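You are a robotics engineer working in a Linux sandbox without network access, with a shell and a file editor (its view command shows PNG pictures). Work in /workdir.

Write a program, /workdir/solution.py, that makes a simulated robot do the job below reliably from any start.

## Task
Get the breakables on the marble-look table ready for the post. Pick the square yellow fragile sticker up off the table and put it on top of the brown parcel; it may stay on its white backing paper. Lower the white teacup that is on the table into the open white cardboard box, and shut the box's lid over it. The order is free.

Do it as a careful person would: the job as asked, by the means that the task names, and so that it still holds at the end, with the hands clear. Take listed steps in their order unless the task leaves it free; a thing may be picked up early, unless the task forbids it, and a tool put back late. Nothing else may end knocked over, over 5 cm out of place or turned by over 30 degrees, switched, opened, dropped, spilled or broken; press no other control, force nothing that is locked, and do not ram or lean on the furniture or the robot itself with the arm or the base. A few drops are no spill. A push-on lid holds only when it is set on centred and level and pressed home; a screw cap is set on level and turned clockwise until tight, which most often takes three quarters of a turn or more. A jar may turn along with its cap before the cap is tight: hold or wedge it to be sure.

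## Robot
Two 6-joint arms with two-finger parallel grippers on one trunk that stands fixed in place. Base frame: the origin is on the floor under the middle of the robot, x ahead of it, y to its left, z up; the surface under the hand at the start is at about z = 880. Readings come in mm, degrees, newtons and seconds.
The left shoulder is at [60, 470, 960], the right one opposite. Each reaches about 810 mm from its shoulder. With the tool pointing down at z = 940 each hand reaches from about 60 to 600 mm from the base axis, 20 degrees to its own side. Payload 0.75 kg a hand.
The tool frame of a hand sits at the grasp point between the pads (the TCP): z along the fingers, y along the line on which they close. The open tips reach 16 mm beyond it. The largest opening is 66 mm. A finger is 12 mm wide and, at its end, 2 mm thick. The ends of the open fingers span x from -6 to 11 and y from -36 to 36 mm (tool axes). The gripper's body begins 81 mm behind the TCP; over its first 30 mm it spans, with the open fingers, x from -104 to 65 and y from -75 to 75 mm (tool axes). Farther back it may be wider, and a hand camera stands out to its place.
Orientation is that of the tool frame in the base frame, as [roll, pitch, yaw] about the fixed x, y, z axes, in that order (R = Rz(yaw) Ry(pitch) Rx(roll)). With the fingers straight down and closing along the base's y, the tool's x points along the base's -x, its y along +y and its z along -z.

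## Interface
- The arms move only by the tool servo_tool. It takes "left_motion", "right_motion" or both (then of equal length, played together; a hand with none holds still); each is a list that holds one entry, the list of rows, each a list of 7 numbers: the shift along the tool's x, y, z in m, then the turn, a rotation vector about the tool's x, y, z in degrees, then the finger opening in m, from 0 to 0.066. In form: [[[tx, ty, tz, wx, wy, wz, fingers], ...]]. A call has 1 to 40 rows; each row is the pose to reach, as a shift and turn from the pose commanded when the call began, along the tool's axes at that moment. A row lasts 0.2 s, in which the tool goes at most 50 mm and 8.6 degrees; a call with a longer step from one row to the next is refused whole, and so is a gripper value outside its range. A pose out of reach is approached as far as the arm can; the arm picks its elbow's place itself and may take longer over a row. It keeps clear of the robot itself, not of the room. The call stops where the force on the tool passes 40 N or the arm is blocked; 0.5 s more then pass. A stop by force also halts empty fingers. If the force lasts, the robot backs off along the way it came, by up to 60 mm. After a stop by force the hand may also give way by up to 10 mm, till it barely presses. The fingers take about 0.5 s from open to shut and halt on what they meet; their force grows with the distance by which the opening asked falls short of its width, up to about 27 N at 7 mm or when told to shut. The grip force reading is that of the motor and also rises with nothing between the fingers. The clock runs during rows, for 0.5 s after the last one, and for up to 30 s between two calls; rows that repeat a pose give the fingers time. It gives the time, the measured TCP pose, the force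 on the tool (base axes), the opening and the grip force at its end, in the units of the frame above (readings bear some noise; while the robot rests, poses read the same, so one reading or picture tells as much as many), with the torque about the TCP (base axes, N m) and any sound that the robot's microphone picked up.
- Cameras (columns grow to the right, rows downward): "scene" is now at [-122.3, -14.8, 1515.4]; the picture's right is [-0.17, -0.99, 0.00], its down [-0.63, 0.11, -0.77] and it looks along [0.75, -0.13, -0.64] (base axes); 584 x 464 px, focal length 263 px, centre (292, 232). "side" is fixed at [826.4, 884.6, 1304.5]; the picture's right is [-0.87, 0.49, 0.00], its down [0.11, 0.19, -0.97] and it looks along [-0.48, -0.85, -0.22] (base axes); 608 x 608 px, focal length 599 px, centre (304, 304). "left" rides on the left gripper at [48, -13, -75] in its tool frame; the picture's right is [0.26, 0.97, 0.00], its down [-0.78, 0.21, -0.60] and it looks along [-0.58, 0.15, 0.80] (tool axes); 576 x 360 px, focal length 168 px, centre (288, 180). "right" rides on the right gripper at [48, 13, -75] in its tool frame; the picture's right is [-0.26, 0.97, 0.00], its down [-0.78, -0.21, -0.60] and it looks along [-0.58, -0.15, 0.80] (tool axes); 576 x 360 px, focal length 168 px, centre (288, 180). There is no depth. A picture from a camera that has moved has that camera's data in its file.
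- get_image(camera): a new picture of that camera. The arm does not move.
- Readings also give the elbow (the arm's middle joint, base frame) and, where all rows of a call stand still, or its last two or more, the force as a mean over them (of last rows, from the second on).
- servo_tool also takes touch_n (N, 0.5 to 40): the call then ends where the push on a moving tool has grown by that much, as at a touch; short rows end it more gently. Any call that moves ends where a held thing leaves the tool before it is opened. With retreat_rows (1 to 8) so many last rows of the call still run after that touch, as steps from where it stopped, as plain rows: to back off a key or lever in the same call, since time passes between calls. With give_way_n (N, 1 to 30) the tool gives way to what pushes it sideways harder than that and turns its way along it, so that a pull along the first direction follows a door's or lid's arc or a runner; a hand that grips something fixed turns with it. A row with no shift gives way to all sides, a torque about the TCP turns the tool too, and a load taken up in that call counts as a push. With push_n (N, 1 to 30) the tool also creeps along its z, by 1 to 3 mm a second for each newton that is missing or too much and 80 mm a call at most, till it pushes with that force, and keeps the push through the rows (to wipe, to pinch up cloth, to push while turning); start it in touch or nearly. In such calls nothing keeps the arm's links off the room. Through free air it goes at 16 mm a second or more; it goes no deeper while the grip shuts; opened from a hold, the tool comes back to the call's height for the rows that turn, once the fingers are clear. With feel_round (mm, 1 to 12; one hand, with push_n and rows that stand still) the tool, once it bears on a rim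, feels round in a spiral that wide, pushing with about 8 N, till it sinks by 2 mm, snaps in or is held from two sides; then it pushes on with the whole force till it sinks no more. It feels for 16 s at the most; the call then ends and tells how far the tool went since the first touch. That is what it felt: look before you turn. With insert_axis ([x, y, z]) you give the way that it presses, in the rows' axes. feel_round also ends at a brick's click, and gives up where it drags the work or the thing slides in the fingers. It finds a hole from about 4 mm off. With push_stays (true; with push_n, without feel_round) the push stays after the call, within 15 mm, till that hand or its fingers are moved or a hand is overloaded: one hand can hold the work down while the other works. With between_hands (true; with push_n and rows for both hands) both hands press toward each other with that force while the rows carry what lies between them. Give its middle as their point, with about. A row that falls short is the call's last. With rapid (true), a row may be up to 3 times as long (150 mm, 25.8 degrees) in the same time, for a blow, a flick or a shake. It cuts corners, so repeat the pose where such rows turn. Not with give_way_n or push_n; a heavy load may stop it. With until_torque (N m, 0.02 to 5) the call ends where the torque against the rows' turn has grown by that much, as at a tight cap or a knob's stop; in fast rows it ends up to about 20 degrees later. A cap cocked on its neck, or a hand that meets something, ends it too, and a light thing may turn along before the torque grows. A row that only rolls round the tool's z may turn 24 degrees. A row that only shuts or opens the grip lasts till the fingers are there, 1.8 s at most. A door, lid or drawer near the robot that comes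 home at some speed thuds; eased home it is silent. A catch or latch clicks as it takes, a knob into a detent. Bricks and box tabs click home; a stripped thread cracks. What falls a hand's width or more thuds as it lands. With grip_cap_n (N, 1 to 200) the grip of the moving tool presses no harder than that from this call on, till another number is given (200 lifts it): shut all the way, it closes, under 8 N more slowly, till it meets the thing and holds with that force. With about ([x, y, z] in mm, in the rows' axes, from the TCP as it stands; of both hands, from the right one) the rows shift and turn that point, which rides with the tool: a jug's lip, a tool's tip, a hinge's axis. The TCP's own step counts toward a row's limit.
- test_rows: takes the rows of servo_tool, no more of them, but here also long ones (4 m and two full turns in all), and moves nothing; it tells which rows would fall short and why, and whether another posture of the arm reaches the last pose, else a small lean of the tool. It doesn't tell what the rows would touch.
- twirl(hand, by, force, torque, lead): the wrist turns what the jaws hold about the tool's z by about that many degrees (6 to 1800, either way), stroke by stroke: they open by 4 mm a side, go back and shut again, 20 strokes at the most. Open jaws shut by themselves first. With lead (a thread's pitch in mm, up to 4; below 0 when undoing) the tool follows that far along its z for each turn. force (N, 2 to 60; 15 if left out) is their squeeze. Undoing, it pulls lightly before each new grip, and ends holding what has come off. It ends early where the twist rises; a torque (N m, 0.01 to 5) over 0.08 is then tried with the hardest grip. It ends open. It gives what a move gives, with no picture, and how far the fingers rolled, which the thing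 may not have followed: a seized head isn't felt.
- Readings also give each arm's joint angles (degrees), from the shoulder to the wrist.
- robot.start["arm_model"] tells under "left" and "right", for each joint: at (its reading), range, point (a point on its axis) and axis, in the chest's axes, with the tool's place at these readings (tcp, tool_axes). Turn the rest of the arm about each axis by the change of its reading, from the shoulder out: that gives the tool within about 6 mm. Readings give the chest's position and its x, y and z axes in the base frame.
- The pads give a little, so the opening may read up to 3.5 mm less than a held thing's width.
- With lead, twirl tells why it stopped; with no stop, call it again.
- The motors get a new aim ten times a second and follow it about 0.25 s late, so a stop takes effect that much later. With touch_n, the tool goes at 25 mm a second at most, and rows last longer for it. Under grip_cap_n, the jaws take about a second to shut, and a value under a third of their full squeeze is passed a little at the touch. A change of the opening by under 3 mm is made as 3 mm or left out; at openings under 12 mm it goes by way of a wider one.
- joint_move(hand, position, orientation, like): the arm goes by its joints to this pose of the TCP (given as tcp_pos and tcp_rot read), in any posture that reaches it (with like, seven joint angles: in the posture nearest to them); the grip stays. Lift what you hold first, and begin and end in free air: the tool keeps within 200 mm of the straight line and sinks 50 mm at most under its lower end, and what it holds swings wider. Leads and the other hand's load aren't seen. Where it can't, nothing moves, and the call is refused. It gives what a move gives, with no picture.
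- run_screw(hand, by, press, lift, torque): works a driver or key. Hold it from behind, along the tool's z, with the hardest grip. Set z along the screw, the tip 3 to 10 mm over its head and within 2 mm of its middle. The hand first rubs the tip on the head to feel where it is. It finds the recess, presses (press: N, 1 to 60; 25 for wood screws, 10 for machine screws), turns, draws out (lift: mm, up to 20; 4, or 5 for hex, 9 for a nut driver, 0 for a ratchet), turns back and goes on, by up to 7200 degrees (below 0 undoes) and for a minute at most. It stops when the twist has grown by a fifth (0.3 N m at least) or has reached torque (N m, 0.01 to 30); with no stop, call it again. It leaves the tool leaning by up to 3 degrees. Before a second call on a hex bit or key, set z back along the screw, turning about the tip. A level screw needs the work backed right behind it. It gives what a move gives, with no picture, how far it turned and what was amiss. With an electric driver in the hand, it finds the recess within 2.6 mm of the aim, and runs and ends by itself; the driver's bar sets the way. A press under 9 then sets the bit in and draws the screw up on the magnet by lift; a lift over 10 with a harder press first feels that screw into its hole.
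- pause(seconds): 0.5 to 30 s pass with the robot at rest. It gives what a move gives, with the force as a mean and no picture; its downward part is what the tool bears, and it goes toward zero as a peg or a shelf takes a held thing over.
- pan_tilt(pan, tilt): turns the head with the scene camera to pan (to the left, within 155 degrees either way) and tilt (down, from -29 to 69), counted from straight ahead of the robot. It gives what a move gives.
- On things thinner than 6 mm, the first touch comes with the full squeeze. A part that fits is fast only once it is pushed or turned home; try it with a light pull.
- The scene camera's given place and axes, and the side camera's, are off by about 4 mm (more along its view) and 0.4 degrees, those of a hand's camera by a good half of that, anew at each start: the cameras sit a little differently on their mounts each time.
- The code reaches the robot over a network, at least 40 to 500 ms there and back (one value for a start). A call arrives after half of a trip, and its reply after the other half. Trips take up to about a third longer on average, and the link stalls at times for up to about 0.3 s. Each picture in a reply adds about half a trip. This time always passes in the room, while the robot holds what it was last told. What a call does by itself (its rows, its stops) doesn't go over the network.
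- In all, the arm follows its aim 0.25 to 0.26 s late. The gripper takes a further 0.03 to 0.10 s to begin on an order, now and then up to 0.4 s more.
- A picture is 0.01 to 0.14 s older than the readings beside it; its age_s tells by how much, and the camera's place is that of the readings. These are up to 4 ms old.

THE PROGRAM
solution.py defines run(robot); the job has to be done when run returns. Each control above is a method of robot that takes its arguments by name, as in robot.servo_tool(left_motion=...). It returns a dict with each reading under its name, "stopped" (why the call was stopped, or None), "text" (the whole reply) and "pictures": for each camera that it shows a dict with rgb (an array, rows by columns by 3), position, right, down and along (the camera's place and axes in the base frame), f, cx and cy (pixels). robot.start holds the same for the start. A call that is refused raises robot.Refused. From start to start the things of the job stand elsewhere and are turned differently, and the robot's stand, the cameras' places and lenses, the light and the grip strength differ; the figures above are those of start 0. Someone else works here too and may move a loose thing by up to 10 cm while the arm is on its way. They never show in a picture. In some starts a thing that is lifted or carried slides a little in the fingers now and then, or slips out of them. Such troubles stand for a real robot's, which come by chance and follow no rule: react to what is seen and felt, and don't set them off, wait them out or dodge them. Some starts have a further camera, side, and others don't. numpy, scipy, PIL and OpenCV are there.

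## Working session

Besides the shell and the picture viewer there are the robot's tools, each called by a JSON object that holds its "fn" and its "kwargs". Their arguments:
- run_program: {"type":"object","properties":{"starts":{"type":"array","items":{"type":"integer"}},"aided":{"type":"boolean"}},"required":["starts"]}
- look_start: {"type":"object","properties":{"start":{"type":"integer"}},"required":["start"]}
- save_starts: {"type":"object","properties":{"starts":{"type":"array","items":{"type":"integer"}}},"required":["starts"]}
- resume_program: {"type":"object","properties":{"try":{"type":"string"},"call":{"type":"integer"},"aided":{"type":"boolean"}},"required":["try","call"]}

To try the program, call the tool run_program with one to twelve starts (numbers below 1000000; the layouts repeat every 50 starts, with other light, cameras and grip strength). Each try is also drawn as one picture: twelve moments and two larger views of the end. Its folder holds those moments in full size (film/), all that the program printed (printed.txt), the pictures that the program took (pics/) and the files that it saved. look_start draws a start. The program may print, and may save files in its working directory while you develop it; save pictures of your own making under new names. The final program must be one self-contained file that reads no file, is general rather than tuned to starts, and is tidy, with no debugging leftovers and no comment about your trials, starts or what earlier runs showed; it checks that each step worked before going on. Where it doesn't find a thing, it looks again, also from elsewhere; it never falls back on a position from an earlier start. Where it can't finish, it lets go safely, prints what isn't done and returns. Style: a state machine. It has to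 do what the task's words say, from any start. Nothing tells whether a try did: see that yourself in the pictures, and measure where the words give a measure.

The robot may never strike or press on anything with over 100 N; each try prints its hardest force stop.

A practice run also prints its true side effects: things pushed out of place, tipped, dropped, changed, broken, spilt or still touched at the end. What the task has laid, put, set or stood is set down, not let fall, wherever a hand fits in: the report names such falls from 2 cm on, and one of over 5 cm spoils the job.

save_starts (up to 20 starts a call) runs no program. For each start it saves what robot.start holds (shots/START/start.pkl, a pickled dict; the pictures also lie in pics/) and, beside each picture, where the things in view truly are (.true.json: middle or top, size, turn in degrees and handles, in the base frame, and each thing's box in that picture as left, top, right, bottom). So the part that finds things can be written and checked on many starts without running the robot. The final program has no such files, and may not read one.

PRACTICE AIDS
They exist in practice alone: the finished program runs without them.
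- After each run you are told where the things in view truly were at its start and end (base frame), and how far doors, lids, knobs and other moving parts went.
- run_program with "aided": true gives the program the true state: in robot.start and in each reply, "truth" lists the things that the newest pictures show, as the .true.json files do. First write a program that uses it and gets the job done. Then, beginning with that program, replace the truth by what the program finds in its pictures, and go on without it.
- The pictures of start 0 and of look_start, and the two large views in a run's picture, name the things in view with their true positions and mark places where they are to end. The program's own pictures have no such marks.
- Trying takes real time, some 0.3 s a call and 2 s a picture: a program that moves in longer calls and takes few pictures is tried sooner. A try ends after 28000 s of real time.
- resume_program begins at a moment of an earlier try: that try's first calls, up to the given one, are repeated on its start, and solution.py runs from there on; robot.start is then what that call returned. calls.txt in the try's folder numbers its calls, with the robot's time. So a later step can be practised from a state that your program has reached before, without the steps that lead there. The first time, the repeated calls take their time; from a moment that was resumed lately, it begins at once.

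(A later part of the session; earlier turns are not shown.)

View /workdir/tmp.png

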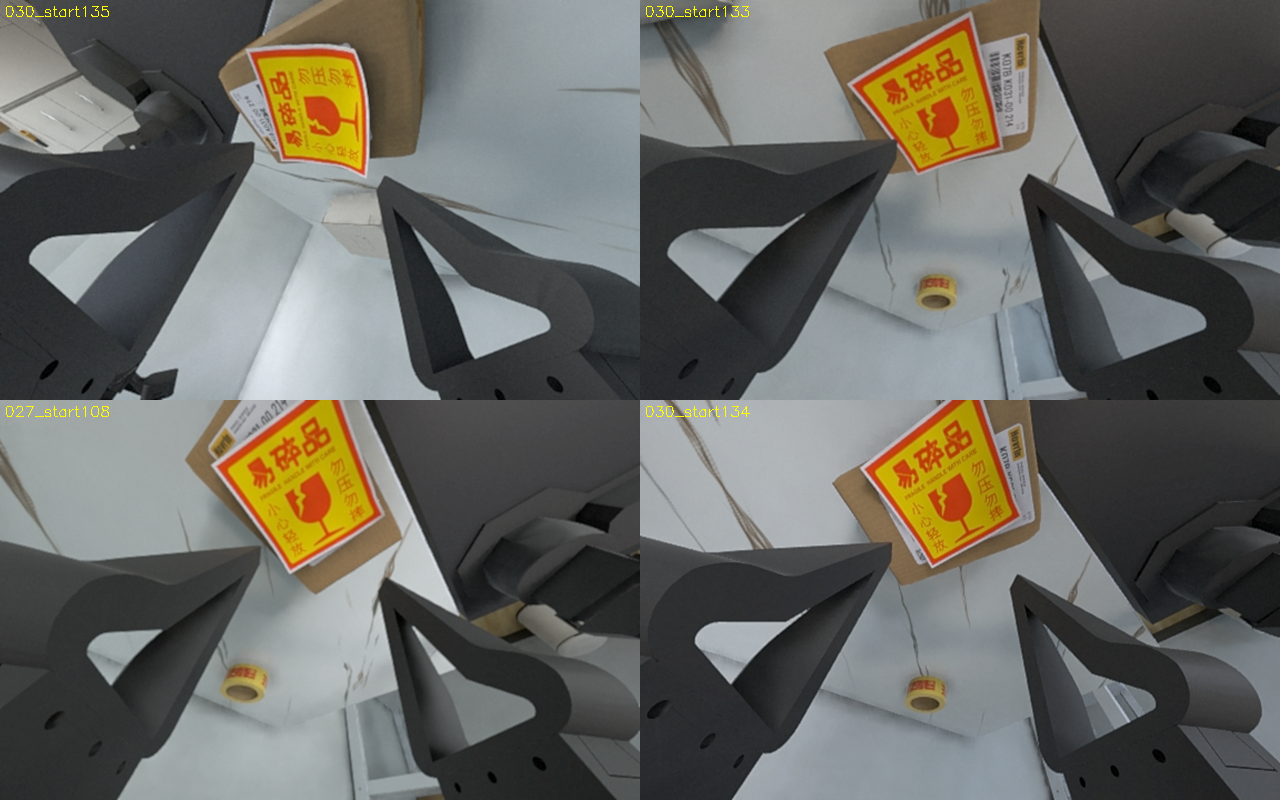

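```bash
cd /workdir && cat build.sh && wc -l src/*.py solution.py
```

```text
#!/bin/bash
cd /workdir; python3 - "$@" <<'P'
import sys
parts=[open(f'src/{f}.py').read().rstrip('\n') for f in 'head geom things arm vision world plan job'.split()]
s='\n\n\n'.join(parts)+'\n'
for extra in sys.argv[1:]: s+=open('src/dev.py' if extra=='dev' else extra).read()
open('solution.py','w').write(s)
P
python3 -m py_compile solution.py
   281 src/arm.py
    61 src/dev.py
    67 src/geom.py
    32 src/head.py
   404 src/job.py
     7 src/only_sticker.py
   328 src/plan.py
   213 src/things.py
   110 src/vision.py
   264 src/world.py
  1764 solution.py
  3531 total
```

```bash
cd /workdir && sed -n 1,420p src/job.py
```

```text
# ---------------------------------------------------------------- the job

class Job:
    """The state machine: each state is a method that returns the next state."""

    CUP, LID, STICKER = "the cup in the box", "the lid shut", "the sticker on the parcel"
    MOST_SETBACKS, MOST_STATES = 6, 45

    def __init__(self, robot):
        self.robot = robot
        self.arms = [Arm(robot, "right"), Arm(robot, "left")]
        self.world = World(robot, self.arms)
        self.arm, self.hold, self.slide, self.spin = self.arms[0], None, None, None
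        self.chore, self.done = self.CUP, set()
        self.setbacks, self.states = Counter(), Counter()

    def run(self):
        state = self.survey
        while state and sum(self.setbacks.values()) < 4 * self.MOST_SETBACKS:
            print("state:", state.__name__)
            try:
                self.states[self.chore] += 1
                if self.states[self.chore] % self.MOST_STATES == 0:
                    raise Setback("no progress")
                state = state()
            except (Setback, self.robot.Refused) as trouble:
                print("setback:", trouble)
                self.setbacks[self.chore] += 1
                state = self.recover
        missing = [chore for chore in (self.CUP, self.LID, self.STICKER) if chore not in self.done]
        print("not done: " + ", ".join(missing) if missing else "all done")

    # Steps that several states share.

    def worth_trying(self, chore):
        return chore not in self.done and self.setbacks[chore] < self.MOST_SETBACKS and self.states[chore] < self.MOST_STATES

    def by_preference(self):
        return sorted(self.arms, key=lambda arm: arm is not self.arm)

    def park(self, arm):
        goal = arm.solve(arm.shoulder + [220, 0, 240], leaning(0, 0, 0))[0]
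        if abs(goal - arm.joints).max() > 8:
            arm.travel(goal, self.world.obstacles(), 66)

    def use(self, arm):
        """Work on with this arm. True if that is a change."""
        changed = arm is not self.arm
        if changed:
            self.park(self.arm)
            self.arm = arm
        return changed

    def go(self, pose, opening=None):
        self.arm.travel(self.arm.solve(*pose)[0], self.world.obstacles(), opening)

    def require(self, *things):
        """Look round with the head, then from above with each hand, until these things have a place."""
        world = self.world
        for pan, tilt in ((30, 45), (-30, 45), (0, 55), (0, 40)):
            if any(thing.lost for thing in things):
                self.robot.pan_tilt(pan=pan, tilt=tilt)
                world.survey()
        for arm, azimuth in itertools.product(self.arms, (15, 50)):
            if any(thing.lost for thing in things):
                self.use(arm)
                inward = -np.sign(arm.shoulder[1]) * azimuth
                self.go((arm.shoulder + 400 * heading(inward) + 270 * UP, leaning(inward, 40, 180)), 66)
                world.survey(arm)
        for thing in things:
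            if thing.lost:
                raise Setback("the %s is nowhere to be seen" % thing.name)

    def looks(self, thing, distance, count=3):
        """Sightings of the thing by the hand's camera, each from another place."""
        tried = []
        for _ in range(count):
            tried.append(plan_look(self.arm, self.world, thing, distance, tried))
            self.arm.travel(tried[-1], self.world.obstacles(), None if self.world.held else 66)
            sighting = self.world.inspect(self.arm, thing, gauging=True)
            self.world.survey(without=sighting and thing)
            if sighting:
                yield sighting
        thing.lost = True
        raise Setback("the %s is not seen well enough" % thing.name)

    def stayed(self, thing):
        """Look once more, with the hand and the head. False if the thing is not seen or anything has been moved."""
        world = self.world
        expected = {each: each.place for each in world.things if not each.lost}
        seen = world.inspect(self.arm, thing)
        seen = thing in world.survey(without=thing if seen and not world.held else None) or seen
        return seen and all(apart(each, place, each.place) < 35 for each, place in expected.items())

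    def take_up(self, thing, spheres, widest):
        self.arm.grip(0)
        if not 0.6 < self.arm.width < widest:
            raise Setback("the fingers missed the %s" % thing.name)
        self.world.held, self.arm.load = thing, spheres

    def let_go(self, place, lift=0.0):
        thing, self.world.held, self.arm.load = self.world.held, None, np.zeros((0, 4))
        thing.lift = lift
        self.world.put(thing, place)

    # Choosing what to do, and recovering.

    def survey(self):
        for arm in self.by_preference():
            self.park(arm)
        self.world.survey()
        return self.choose

    def choose(self):
        for self.chore, state in ((self.CUP, self.find_box), (self.LID, self.check_lid), (self.STICKER, self.find_parcel)):
            if self.worth_trying(self.chore) and (self.chore != self.LID or self.CUP in self.done):
                return state
        self.park(self.arm)
        return None

    def recover(self):
        """Get clear of whatever the hand is at, then try again with what it holds, or else look afresh."""
        arm, world = self.arm, self.world
        arm.relax()
        if world.held and arm.width < 0.6:
            print("the %s has slipped out of the fingers" % world.held.name)
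            thing = world.held
            self.let_go(np.r_[arm.pose()[0][:2], thing.place[2]])
            thing.lost = True
        if not world.held:
            arm.grip(max(arm.opening, CUP_RELEASE))
        arm.withdraw(world.obstacles())
        if not world.held:
            world.forget_offset(arm)
            return self.survey
        if not self.worth_trying(self.chore):
            return self.put_back
        return self.refind_box if world.held is world.cup else self.refind_parcel

    def put_back(self):
        """Set the held thing down where it was taken."""
        thing = self.world.held
        if thing is self.world.cup:
            self.go(self.hold.grip.pose(self.arm, thing.place, CUP_HOVER))
            self.set_cup_down(lambda height: self.hold.grip.pose(self.arm, thing.place, height), thing.place)
        else:
            place, pinch, _ = plan_laying(self.arm, self.world, self.hold, thing.place, 0)
            self.go(pinch.pose(place, Pinch.CARRY, Pinch.LEAD))
            self.lay_down(pinch, place, 0)
        return self.survey

    # The cup.

    def find_box(self):
        self.require(self.world.box, self.world.cup)
        self.use(self.arms[0])
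        next(self.looks(self.world.box, 230))
        return self.check_cup if self.world.boxed(self.world.cup.place) else self.find_handle

    def find_handle(self):
        yaws, votes = np.arange(0, 360, 2), 0
        for sighting in self.looks(self.world.cup, 190, 5):
            votes += self.world.handle_votes(sighting, yaws)
            yaw = yaws[votes.argmax()]
            if votes.max() > votes[abs(wrap(yaws - yaw)) > 20].max() + 0.22:
                self.world.cup.place[2] = yaw
                return self.take_cup

    def take_cup(self):
        arm, cup = self.arm, self.world.cup
        self.hold = plan_descent(arm, self.world)
        if not self.hold:
            raise Setback("no grip brings the cup into the box")
        grip = self.hold.grip
        print("descent", self.hold.numbers)
        self.go(grip.pose(arm, cup.place, CUP_HOVER), CUP_OPENING)
        for height in (38, 32):
            if not self.stayed(cup):
                return self.find_handle
            arm.move(*grip.pose(arm, cup.place, height), tolerance=5)
        if arm.sink(lambda height: grip.pose(arm, cup.place, height), 0) > 7:
            raise Setback("the fingers did not get over the cup's wall")
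        self.take_up(cup, grip.load(), 8)
        arm.move(*grip.pose(arm, cup.place, 30), tolerance=10, step=5)
        spy(True)
        return self.carry_cup

    def carry_cup(self):
        self.go(self.hold.pose(self.arm, CUP_CARRY))
        return self.lower_cup if self.stayed(self.world.box) else self.refind_box

    def refind_box(self):
        next(self.looks(self.world.box, 250))
        descent = plan_descent(self.arm, self.world, self.hold)
        if not descent:
            return self.put_back
        self.hold = descent
        self.go(descent.pose(self.arm, CUP_CARRY))
        return self.lower_cup

    def lower_cup(self):
        self.world.box.touched = True
        self.arm.move(*self.hold.pose(self.arm, CUP_CARRY - 8), tolerance=5)
        spy(True)
        self.set_cup_down(lambda height: self.hold.pose(self.arm, height), self.hold.place(0))
        return self.check_cup

    def set_cup_down(self, pose_at, place):
        arm = self.arm
        height = arm.sink(pose_at, 3)
        print("set down at", height)
        spy(True)
        if height > 30:
            raise Setback("the cup met something on its way down")
        arm.relax()
        arm.grip(CUP_RELEASE)
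        spy(True)
        self.let_go(place)
        arm.follow([arm.solve(*pose_at(height))[0] for height in np.arange(10, CUP_CARRY, 8)])

    def check_cup(self):
        for sighting in self.looks(self.world.box, 230):
            cup = self.world.sight(sighting.view, self.world.cup)
            if cup:
                self.world.absorb(cup)
                if not self.world.boxed(cup.place):
                    raise Setback("the cup is not in the box")
                self.done.add(self.CUP)
                self.chore = self.LID
                return self.push_lid

    # The lid.

    def push_lid(self):
        box = self.world.box
        arm, stroke, end = plan_stroke(self.by_preference(), self.world)
        print("stroke", arm.side, stroke.side, stroke.spot, stroke.axes[:, 2], box.lid, end)
        if self.use(arm):
            return self.check_lid
        start = box.lid
        self.go(stroke.clear_of(start, Stroke.BACK_OFF), stroke.opening)
        if not self.stayed(box):
            return self.check_lid
        box.touched = True
        arm.move(*stroke.clear_of(start, 25), tolerance=4)
        arm.move(*stroke.clear_of(start), tolerance=6)
        spy(True)
        angles = np.arange(start, max(end, 10) - 1, -3.0)
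        if len(angles) and arm.follow([arm.solve(*stroke.pose(angle))[0] for angle in angles], free=False):
            raise Setback("the lid does not give way")
        box.lid = end
        spy(True)
        if end == 0:
            shut, axes = stroke.pose(0)
            print("pressed at", arm.sink(lambda height: (shut + height * UP, axes), -8, slack=5, stride=4))
        for back in (0, Stroke.BACK_OFF):
            arm.move(*stroke.clear_of(end, back), tolerance=10)
        spy(True)
        return self.check_lid

    def check_lid(self):
        self.require(self.world.box)
        next(self.looks(self.world.box, 230))
        print("lid gauged", self.world.box.lid)
        if self.world.box.lid > 4:
            return self.push_lid
        self.done.add(self.LID)
        return self.survey

    # The sticker.

    def find_parcel(self):
        world = self.world
        self.require(world.parcel, world.sticker)
        if world.sticker.lift:
            return self.check_sticker
        arm, _, slide = plan_pinch(self.arms[::-1], world)
        self.use(slide.arm if slide else arm)
        next(self.looks(world.parcel, 230))
        return self.find_sticker

    def find_sticker(self):
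        next(self.looks(self.world.sticker, 190))
        arm, self.hold, self.slide = plan_pinch(self.by_preference(), self.world)
        print("pinch", arm.side, self.hold.members, self.slide and (self.slide.arm.side, self.slide.goal - self.slide.start, self.slide.axes[:, 2]))
        if self.use(self.slide.arm if self.slide else arm):
            return self.find_sticker
        return self.slide_sticker if self.slide else self.take_sticker

    def slide_sticker(self):
        arm, sticker, slide = self.arm, self.world.sticker, self.slide
        again = self.check_sticker if sticker.lift else self.find_sticker
        self.go(slide.pose(0, Pinch.HOVER), 0)
        if not self.stayed(sticker):
            return again
        slide.start = sticker.place
        arm.move(*slide.pose(0, 15), tolerance=4)
        touch = arm.sink(lambda height: slide.pose(0, height), -15, slack=7, stride=6)
        print("touch", touch)
        spy(True)
        shares = np.linspace(0, 1, int(apart(sticker, slide.start, slide.goal) / 6) + 2)
        if touch > 10 or arm.follow([arm.solve(*slide.pose(share, touch - 6))[0] for share in shares], free=False):
            raise Setback("the sticker does not slide")
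        spy(True)
        self.world.put(sticker, slide.goal, 15)
        arm.move(arm.pose()[0] + 40 * UP, tolerance=20)
        return again

    def take_sticker(self):
        arm, sticker, pinch = self.arm, self.world.sticker, self.hold

        def before_corner(height):
            return pinch.pose(sticker.place, height, Pinch.RUN_UP, Pinch.OPENING)

        self.go(before_corner(Pinch.HOVER), Pinch.OPENING)
        for height in (25, 14):
            if not self.stayed(sticker):
                return self.find_sticker
            arm.move(*before_corner(height), tolerance=4)
        touch = arm.sink(before_corner, -15, slack=7, stride=6)
        print("touch", touch)
        if touch > 10:
            raise Setback("the finger did not get down to the table")
        for back in (Pinch.RUN_UP - 9, 0):
            arm.move(*pinch.pose(sticker.place, touch + 1, back, Pinch.OPENING), step=4, tolerance=3)
        spy()
        closing = [pinch.pose(sticker.place, touch + 2, 0, opening) for opening in np.linspace(Pinch.OPENING, 0, 6)[1:]]
        arm.follow([arm.solve(*pose)[0] for pose in closing], 0)
        self.take_up(sticker, pinch.load(), 5)
        spy()
        if arm.follow(arm.between(arm.joints, arm.shifted(arm.joints, 130 * UP), 12)):
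            raise Setback("the sticker did not come up")
        spy()
        return self.carry_sticker

    def carry_sticker(self):
        parcel = self.world.parcel
        if not self.hover_over_parcel():
            return self.put_back
        return self.lay_sticker if self.stayed(parcel) else self.refind_parcel

    def refind_parcel(self):
        next(self.looks(self.world.parcel, 280))
        return self.lay_sticker if self.hover_over_parcel() else self.put_back

    def hover_over_parcel(self):
        """Hold the sticker over the parcel, ready to be laid. False if there is no way to lay it."""
        place, self.hold, merit = plan_laying(self.arm, self.world, self.hold, self.world.parcel.place, PARCEL[2])
        self.spin = place - self.world.parcel.place
        print("laying", place, self.hold.members, merit)
        if np.isfinite(merit):
            self.go(self.hold.pose(place, PARCEL[2] + Pinch.CARRY, Pinch.LEAD))
        return np.isfinite(merit)

    def lay_sticker(self):
        spy(True)
        self.lay_down(self.hold, self.world.parcel.place + self.spin, PARCEL[2])
        return self.check_sticker

    def lay_down(self, pinch, place, top):
        """Unroll the sheet from its far end, pin it with the upper finger and peel the lower one off its glue."""
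        arm = self.arm

        def trace(steps, opening=None, **options):
            poses = [pinch.pose(place, top + height, *rest) for height, *rest in steps]
            if arm.follow([arm.solve(*pose)[0] for pose in poses], opening, **options) and self.world.held:
                raise Setback("the sticker did not get down")

        landing, pinning = Pinch.LANDING, np.array([Pinch.LANDING + Pinch.DRAG, Pinch.PINNING, -5])
        peeled = pinning + (66 - Pinch.PINNING) * np.array([1, 1, 0])
        trace([(height, landing + (Pinch.LEAD - landing) * min(height / 100, 1) ** 2) for height in np.arange(Pinch.CARRY, 10, -8)])
        spy()
        touch = arm.sink(lambda height: pinch.pose(place, top + height, landing), -15, slack=7, stride=6)
        print("touch", touch)
        if touch > 15:
            raise Setback("the sticker did not get down")
        self.let_go(place, top)
        trace([(touch + 3, landing, opening) for opening in np.linspace(0, Pinch.PINNING, 5)], Pinch.PINNING)
        spy()
        trace([(touch + 5, *step) for step in np.linspace((landing, Pinch.PINNING, pinch.tilt), pinning, 14)])
        spy()
        touch = arm.sink(lambda height: pinch.pose(place, top + height, *pinning), -12, slack=7, stride=4)
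        print("touch", touch)
        trace([(touch - 4, *step) for step in np.linspace(pinning, peeled, 8)[1:]], 66, hold=2, free=False)
        spy()
        trace([(height, *peeled) for height in range(8, 55, 8)])
        spy()

    def check_sticker(self):
        """See that it lies on the parcel, and slide it toward the middle once if it is well off that."""
        sticker, parcel = self.world.sticker, self.world.parcel
        next(self.looks(sticker, 190))
        if np.hypot(*(sticker.place - parcel.place)[:2]) > 20 and not (self.slide and self.slide.lift):
            self.slide = Slide([self.arm], self.world, np.r_[parcel.place[:2], sticker.place[2]])
            if np.isfinite(self.slide.merit):
                return self.slide_sticker
        if not self.world.on_parcel(sticker.place):
            raise Setback("the sticker is not on the parcel")
        self.done.add(self.STICKER)
        return self.choose


def run(robot):
    Job(robot).run()
```

```bash
cd /workdir && cat src/head.py src/geom.py src/things.py src/dev.py
```

```text
"""Lower the teacup into the mailer box, shut its lid, and put the fragile sticker on the parcel.

Lengths are in mm and angles in degrees, in the robot's base frame. The place of a thing on the
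table is [x, y, yaw]. Things are found by fitting edge models to pictures: roughly with the head
camera, then closely with the camera of the hand that is about to touch them.
"""
import itertools
from collections import Counter

import cv2
import numpy as np
from scipy.linalg import block_diag
from scipy.ndimage import gaussian_filter, map_coordinates, maximum_filter
from scipy.spatial.transform import Rotation

TABLE = 880.0
WORK_AREA = np.array([(170.0, -680.0), (850.0, 680.0)])
UP = np.array([0.0, 0.0, 1.0])

PARCEL = np.array([118.0, 170.0, 94.0])
CUP_RADIUS, CUP_HEIGHT = 43.0, 62.0
BOX = np.array([160.0, 130.0, 75.0])
WALL = 2.5
HINGE = np.array([0.0, 65.0, 76.0])
LID_LENGTH, LID_FLAP, LID_TAB, LID_OPEN = 134.5, 27.0, 40.0, 105.0
TAPE_RADIUS, TAPE_HEIGHT = 54.0, 48.0


class Setback(Exception):
    """A step did not turn out as planned; the state machine looks again and retries."""


# ---------------------------------------------------------------- geometry

def turn(axis, degrees):
    """Rotation about the x, y or z axis; an array of angles gives an array of rotations."""
    angle = np.radians(np.asarray(degrees, float))
    i = "xyz".index(axis)
    j, k = (i + 1) % 3, (i + 2) % 3
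    m = np.zeros(angle.shape + (3, 3))
    m[..., i, i] = 1
    m[..., j, j] = m[..., k, k] = np.cos(angle)
    m[..., k, j] = np.sin(angle)
    m[..., j, k] = -np.sin(angle)
    return m


def from_vector(degrees):
    return Rotation.from_rotvec(degrees, degrees=True).as_matrix()


def to_vector(rotation):
    return Rotation.from_matrix(rotation).as_rotvec(degrees=True)


def apply(rotation, vector):
    return (rotation @ np.asarray(vector, float)[..., None])[..., 0]


def unit(vector):
    return vector / np.linalg.norm(vector, axis=-1, keepdims=True)


def wrap(degrees, period=360):
    return (np.asarray(degrees) + period / 2) % period - period / 2


def heading(degrees):
    return turn("z", degrees)[..., 0]


def bearing(vector):
    return np.degrees(np.arctan2(vector[..., 1], vector[..., 0]))


def on_table(place, points=(0, 0, 0)):
    """Points given in a thing's own frame, in the base frame."""
    return np.asarray(points, float) @ turn("z", place[2]).T + [place[0], place[1], TABLE]


def in_frame(place, points):
    """Points of the base frame, in a thing's own frame."""
    return (points - on_table(place)) @ turn("z", place[2])


def on_lid(angle, points):
    """Points of the lid (along the hinge, from the hinge, out of its top) in the box's frame."""
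    return (np.asarray(points, float) * [1, -1, 1]) @ turn("x", -angle).T + HINGE


def leaning(azimuth, tilt, roll):
    """Tool axes whose fingers point down, lean by tilt toward azimuth and are rolled about z."""
    return turn("z", azimuth) @ turn("y", 180 - np.asarray(tilt, float)) @ turn("z", roll)


def combinations(*choices):
    return [values.ravel() for values in np.meshgrid(*choices, indexing="ij")]


# ---------------------------------------------------------------- things

class Block:
    def __init__(self, centre, size, axes=np.eye(3)):
        self.centre, self.size, self.axes = np.asarray(centre, float), np.asarray(size, float), axes

    def placed(self, place):
        return Block(on_table(place, self.centre), self.size, turn("z", place[2]) @ self.axes)

    def distance(self, points):
        gap = np.abs((points - self.centre) @ self.axes) - self.size / 2
        return np.linalg.norm(np.maximum(gap, 0), axis=-1) + np.minimum(gap.max(-1), 0)

    def hides(self, eye, points):
        start, ray = (points - self.centre) @ self.axes, (eye - points) @ self.axes + 1e-9
        one, other = (-self.size / 2 - start) / ray, (self.size / 2 - start) / ray
        enter = np.maximum(np.minimum(one, other).max(-1), 3 / np.linalg.norm(ray, axis=-1))
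        return enter < np.minimum(np.maximum(one, other).min(-1), 1)


class Drum:
    def __init__(self, centre, radius, height):
        self.centre, self.radius, self.height = np.asarray(centre, float), radius, height

    def placed(self, place):
        return Drum(on_table(place, self.centre), self.radius, self.height)

    def distance(self, points):
        side = np.linalg.norm((points - self.centre)[..., :2], axis=-1) - self.radius
        above = np.abs(points[..., 2] - self.centre[2]) - self.height / 2
        return np.hypot(np.maximum(side, 0), np.maximum(above, 0)) + np.minimum(np.maximum(side, above), 0)

    def hides(self, eye, points):
        way = points + np.linspace(4, 200, 40)[:, None, None] * unit(eye - points)
        return (self.distance(way) < -2).any(0)


def polyline(corners, spacing=10):
    """Edgels along a chain of corners. An edgel is a point and a second one a little along the edge."""
    edgels = []
    for start, end in zip(np.asarray(corners, float), corners[1:]):
        count = max(int(np.linalg.norm(end - start) / spacing), 1)
        points = start + (end - start) * (np.arange(count)[:, None] + 0.5) / count
        edgels.append(np.stack([points, points + unit(end - start)], 1))
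    return np.concatenate(edgels)


def rectangle(half_x, half_y, z):
    return np.array([(x * half_x, y * half_y, z) for x, y in [(1, 1), (-1, 1), (-1, -1), (1, -1), (1, 1)]], float)


def cuboid(size, top_inset=0.0):
    x, y, z = size / [2, 2, 1]
    uprights = [polyline([corner, corner + UP * z]) for corner in rectangle(x, y, 0)[:4]]
    return np.concatenate([polyline(rectangle(x - top_inset, y - top_inset, z)), polyline(rectangle(x, y, 0))] + uprights)


def circle(radius, z, angles=np.arange(0, 360, 9)):
    return (np.asarray(radius)[..., None, None] * heading(np.stack([angles, angles + 1], -1))
            + np.asarray(z)[..., None, None] * UP)


def round_outline(profile, eye):
    """The outline of a body of revolution with the given (radius, z) profile, seen from the eye."""
    radius, z = polyline(profile, 4)[:, 0].T
    slope = np.gradient(radius, z)
    cosine = (radius + slope * (eye[2] - z)) / (np.hypot(eye[0], eye[1]) + 1e-6)
    seen = cosine < 1
    return np.concatenate([circle(radius[seen], z[seen], bearing(eye) + side * np.degrees(np.arccos(cosine[seen])))
                           for side in (1, -1)])


class Thing:
    """A thing's model in its own frame: solids, edges, and spots whose colour is known."""

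    period = 360
    weight = 30
    channel = "all"
    warmth = (-0.15, 0.17)

    def __init__(self):
        self.place, self.lift, self.lost = None, 0.0, True
        self.looseness = np.array([1, 1, 0.5 if self.period > 1 else 1e-3])

    def solids(self):
        return []

    def awkward(self, eye):
        """From 0 to 1, how much of what matters the thing itself hides from the eye."""
        return 0

    def obstacles(self):
        return [] if self.place is None else [solid.placed(self.place) for solid in self.solids()]

    def unhidden(self, edgels, eye):
        for solid in self.solids():
            edgels = edgels[~solid.hides(eye, edgels[:, 0])]
        return edgels


class Sticker(Thing):
    """The sheet curls: the two corners on its x axis stand clear of what it lies on."""

    name, period, channel, warmth, yaw_step = "sticker", 180, "warm", (0.5, 1.0), 10
    spots = np.array([(x, y, 4) for x in (-24, 0, 24) for y in (-24, 0, 24)], float)
    curl_evidence = 0.02

    @staticmethod
    def height(x, y):
        return 0.5 + 13.5 * (x / 69) ** 2 + 3.5 * (y / 69) ** 2

    def edges(self, eye):
        edgels = polyline(rectangle(49, 49, 0) @ turn("z", 45).T, 7)
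        edgels[..., 2] = self.height(edgels[..., 0], edgels[..., 1])
        return edgels


class Parcel(Thing):
    name, period, warmth, yaw_step = "parcel", 180, (0.17, 0.55), 6
    spots = polyline(rectangle(50, 77, 94), 45)[:, 0]

    def solids(self):
        return [Block(PARCEL * UP / 2, PARCEL)]

    def edges(self, eye):
        return self.unhidden(cuboid(PARCEL), eye)


class Tape(Thing):
    name, period, warmth, yaw_step = "tape", 1, (0.2, 1.0), 1
    spots = circle(46, TAPE_HEIGHT, np.arange(0, 360, 40))[:, 0]

    def solids(self):
        return [Drum(UP * TAPE_HEIGHT / 2, TAPE_RADIUS, TAPE_HEIGHT)]

    def edges(self, eye):
        rings = [circle(TAPE_RADIUS, TAPE_HEIGHT), circle(38, TAPE_HEIGHT), circle(TAPE_RADIUS, 0)]
        return self.unhidden(np.concatenate(rings), eye)


class Cup(Thing):
    """The handle points along x. It is left out of the edges, and sought once the cup is found."""

    name, period, yaw_step, weight = "cup", 1, 1, 5
    spots = circle(36, CUP_HEIGHT, np.arange(0, 360, 60))[:, 0]
    profile = np.array([(24, 4), (30.5, 13), (39, 26), (41.2, 40), (42.4, 60)], float)
    handle = np.array([(47 + (20 - inset) * c + 2.5 * s, side * y, 38 + (19 - inset) * s)
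                       for c, s, _ in heading(np.arange(0, 360, 15)) for inset, y in ((0, 3.1), (2.2, 5.3)) for side in (1, -1)])

    def solids(self):
        return [Drum((0, 0, 46), CUP_RADIUS, 32), Drum((0, 0, 15), 32, 30), Block((55, 0, 38), (30, 12, 40))]

    def edges(self, eye):
        rims = [circle(CUP_RADIUS + 0.3, CUP_HEIGHT - 1), circle(CUP_RADIUS - 2, CUP_HEIGHT - 0.5)]
        return np.concatenate(rims + [round_outline(self.profile, eye)])

    def handle_edges(self, eye):
        """The handle's outline, where it stands out against the table."""
        flat = (self.handle[:, :2] - eye[:2]) / (eye[2] - self.handle[:, 2:])
        hull = cv2.convexHull(1000 * flat.astype(np.float32), returnPoints=False)[:, 0]
        edgels = polyline(self.handle[np.r_[hull, hull[0]]], 2)
        return edgels[~Drum((0, 0, 50), CUP_RADIUS + 3, 26).hides(eye, edgels[:, 0] + 50 * unit(edgels[:, 0] - eye))]


class Box(Thing):
    """The hinge runs along x on the +y side; `lid` is the angle by which the lid stands open."""

    name, yaw_step = "box", 6
    spots = polyline(rectangle(65, 50, 70), 50)[:, 0]

    def __init__(self):
        super().__init__()
        self.lid, self.touched = LID_OPEN, False

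    def inside(self, spot):
        """The place on the table of a spot [x, y, yaw] in the box's frame."""
        return spot @ turn("z", self.place[2]).T + self.place

    def walls(self):
        x, y, z = BOX
        return ([Block((side * (x - WALL) / 2, 0, z / 2), (WALL, y, z)) for side in (1, -1)]
                + [Block((0, side * (y - WALL) / 2, z / 2), (x, WALL, z)) for side in (1, -1)])

    def lid_parts(self, angle):
        parts = [((0, LID_LENGTH / 2, 1.25), (BOX[0], LID_LENGTH, WALL)),
                 ((0, LID_LENGTH - 1, -LID_FLAP / 2), (BOX[0], WALL, LID_FLAP)),
                 ((0, LID_LENGTH - 1, -LID_TAB / 2), (34, WALL, LID_TAB))]
        parts += [((side * 82, 70, -9), (WALL, 110, 20)) for side in (1, -1)]
        return [Block(on_lid(angle, centre), size, turn("x", -angle)) for centre, size in parts]

    def solids(self):
        return self.walls() + self.lid_parts(self.lid)

    def awkward(self, eye):
        if self.lid < 45:
            return np.clip(4 * unit(eye - BOX * UP)[2] - 3, 0, 1)
        rim = polyline(rectangle(70, 55, BOX[2]))[:, 0]
        return np.any([part.hides(eye, rim) for part in self.lid_parts(self.lid)], axis=0).mean()

    def lid_edges(self, angle):
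        far = LID_LENGTH
        chains = [[(81.5, 0, 2), (81.5, far, 2), (-81.5, far, 2), (-81.5, 0, 2)],
                  [(80, far, 0), (80, far, -LID_FLAP), (17, far, -LID_FLAP)],
                  [(-80, far, 0), (-80, far, -LID_FLAP), (-17, far, -LID_FLAP)],
                  [(17, far, -LID_TAB), (-17, far, -LID_TAB)],
                  [(82.5, 15, -19.5), (82.5, 125, -19.5)], [(-82.5, 15, -19.5), (-82.5, 125, -19.5)]]
        fold = [[(81.5, 0, 2), (-81.5, 0, 2)]] if angle < 45 else []
        return np.concatenate([polyline(on_lid(angle, chain)) for chain in chains + fold])

    def edges(self, eye):
        return self.unhidden(np.concatenate([cuboid(BOX, WALL / 2), self.lid_edges(self.lid)]), eye)



# ---- dev helpers
import builtins, pickle, time
np.set_printoptions(precision=1, suppress=True, linewidth=200)
_log=[]; _D={}
def print(*a):
    if not _log: _log.append(open('log.txt','w'))
    builtins.print(*a,file=_log[0],flush=True)
    if str(a[0]).startswith(('setback','not done','all done')): builtins.print(*a)
_cmd=Arm.command
def _command(self,aims,openings,*a,**o):
    if a: print('  RESUME',a,self.pose()[0],self.reading[2].round(),[l for l in self.text.split('\n') if 'stopped in' in l])
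    s=_cmd(self,aims,openings,*a,**o); L=self.text.split('\n')
    print(f"  [{self.side[0]} {L[0]}] n={len(aims)} p={self.pose()[0]} c={self.pose(self.aim+self.offset)[0]-self.pose()[0]} q={self.joints.round()} F={self.force} w={self.width}",o or '',[l[:150] for l in L if not l.startswith(('t:','left_','right_','chest','head','left joints','right joints'))] or '')
    return s
Arm.command=_command
def simple(T):
    T={t['name']:t for t in T}; o={}
    if 'fragile sticker' in T:
        st=T['fragile sticker']; c=np.array(st['own_corners']); v=c[1]-c[3]
        o['sticker']=np.array([*st['centre'][:2],np.degrees(np.arctan2(v[1],v[0]))])
    if 'small parcel' in T: p=T['small parcel']; o['parcel']=np.array([*p['centre'][:2],p['yaw']])
    if 'teacup' in T:
        c=T['teacup']; a=np.radians(c['yaw']); o['cup']=np.array([c['centre'][0]-13*np.cos(a),c['centre'][1]-13*np.sin(a),c['yaw']])
    if 'white mailer box lid' in T:
        l=T['white mailer box lid']; ax=l['axis']; yaw=np.degrees(np.arctan2(-ax[1],-ax[0]))
        a=np.radians(yaw); o['box']=np.array([l['pivot'][0]+65*np.sin(a),l['pivot'][1]-65*np.cos(a),yaw])
    if 'roll of warning tape' in T: o['tape']=np.array([*T['roll of warning tape']['centre'][:2],0])
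    return o
def brief(d):
    T={t['name']:t for t in d.get('truth',[])}; o=[]
    for n in ('fragile sticker','small parcel') if _D['job'].chore==Job.STICKER else ('teacup','mailer box'):
        if n in T: o.append(' '.join(f"{k[0]}={T[n][k]}".replace('.0','').replace(', ',',') for k in('centre','own_corners','yaw','tilt') if k in T[n])+' |')
    if 'white mailer box lid' in T: o.append(f"lid {T['white mailer box lid']['now']}")
    if o: print('   TRUTH',*o)
def spy(light=False):
    r=_D['robot']
    if 'truth' not in r.start: return
    if light or _D.get('spy'): brief(r.get_image(camera='side' if 'side' in r.start['pictures'] else 'scene'))
_ji=Job.__init__
def _jinit(self,robot):
    _D['robot']=robot; _D['job']=self; g=robot.get_image
    def gi(**k):
        d=g(**k); _D['truth']=simple(d.get('truth',[])); _D['last']=d; return d
    try: robot.get_image=gi
    except Exception as e: print('no wrap',e)
    _ji(self,robot); print('eyes',[a.eye-a.stated_eye for a in self.arms])
Job.__init__=_jinit
_si=World.sight
def _sight(self,view,thing,*a,**k):
    t0=time.process_time(); s=_si(self,view,thing,*a,**k); T=_D.get('truth',{}).get(thing.name)
    if s is None: print('   sight',view.holder.side if view.holder else 'scene',thing.name,'NONE',T)
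    else: print('   sight',view.holder.side if view.holder else 'scene',thing.name+'*'*s.moved,s.place,'score %.2f share %.2f'%(s.score,s.share),'err',None if T is None else np.r_[(s.place-T)[:2],wrap(s.place[2]-T[2],thing.period)],'chg',s.change,'%.1fs'%(time.process_time()-t0))
    return s
World.sight=_sight
_gl=World.gauge_lid
def _glid(self,view):
    World.sight=_si
    try: _gl(self,view)
    finally: World.sight=_sight
World.gauge_lid=_glid
```

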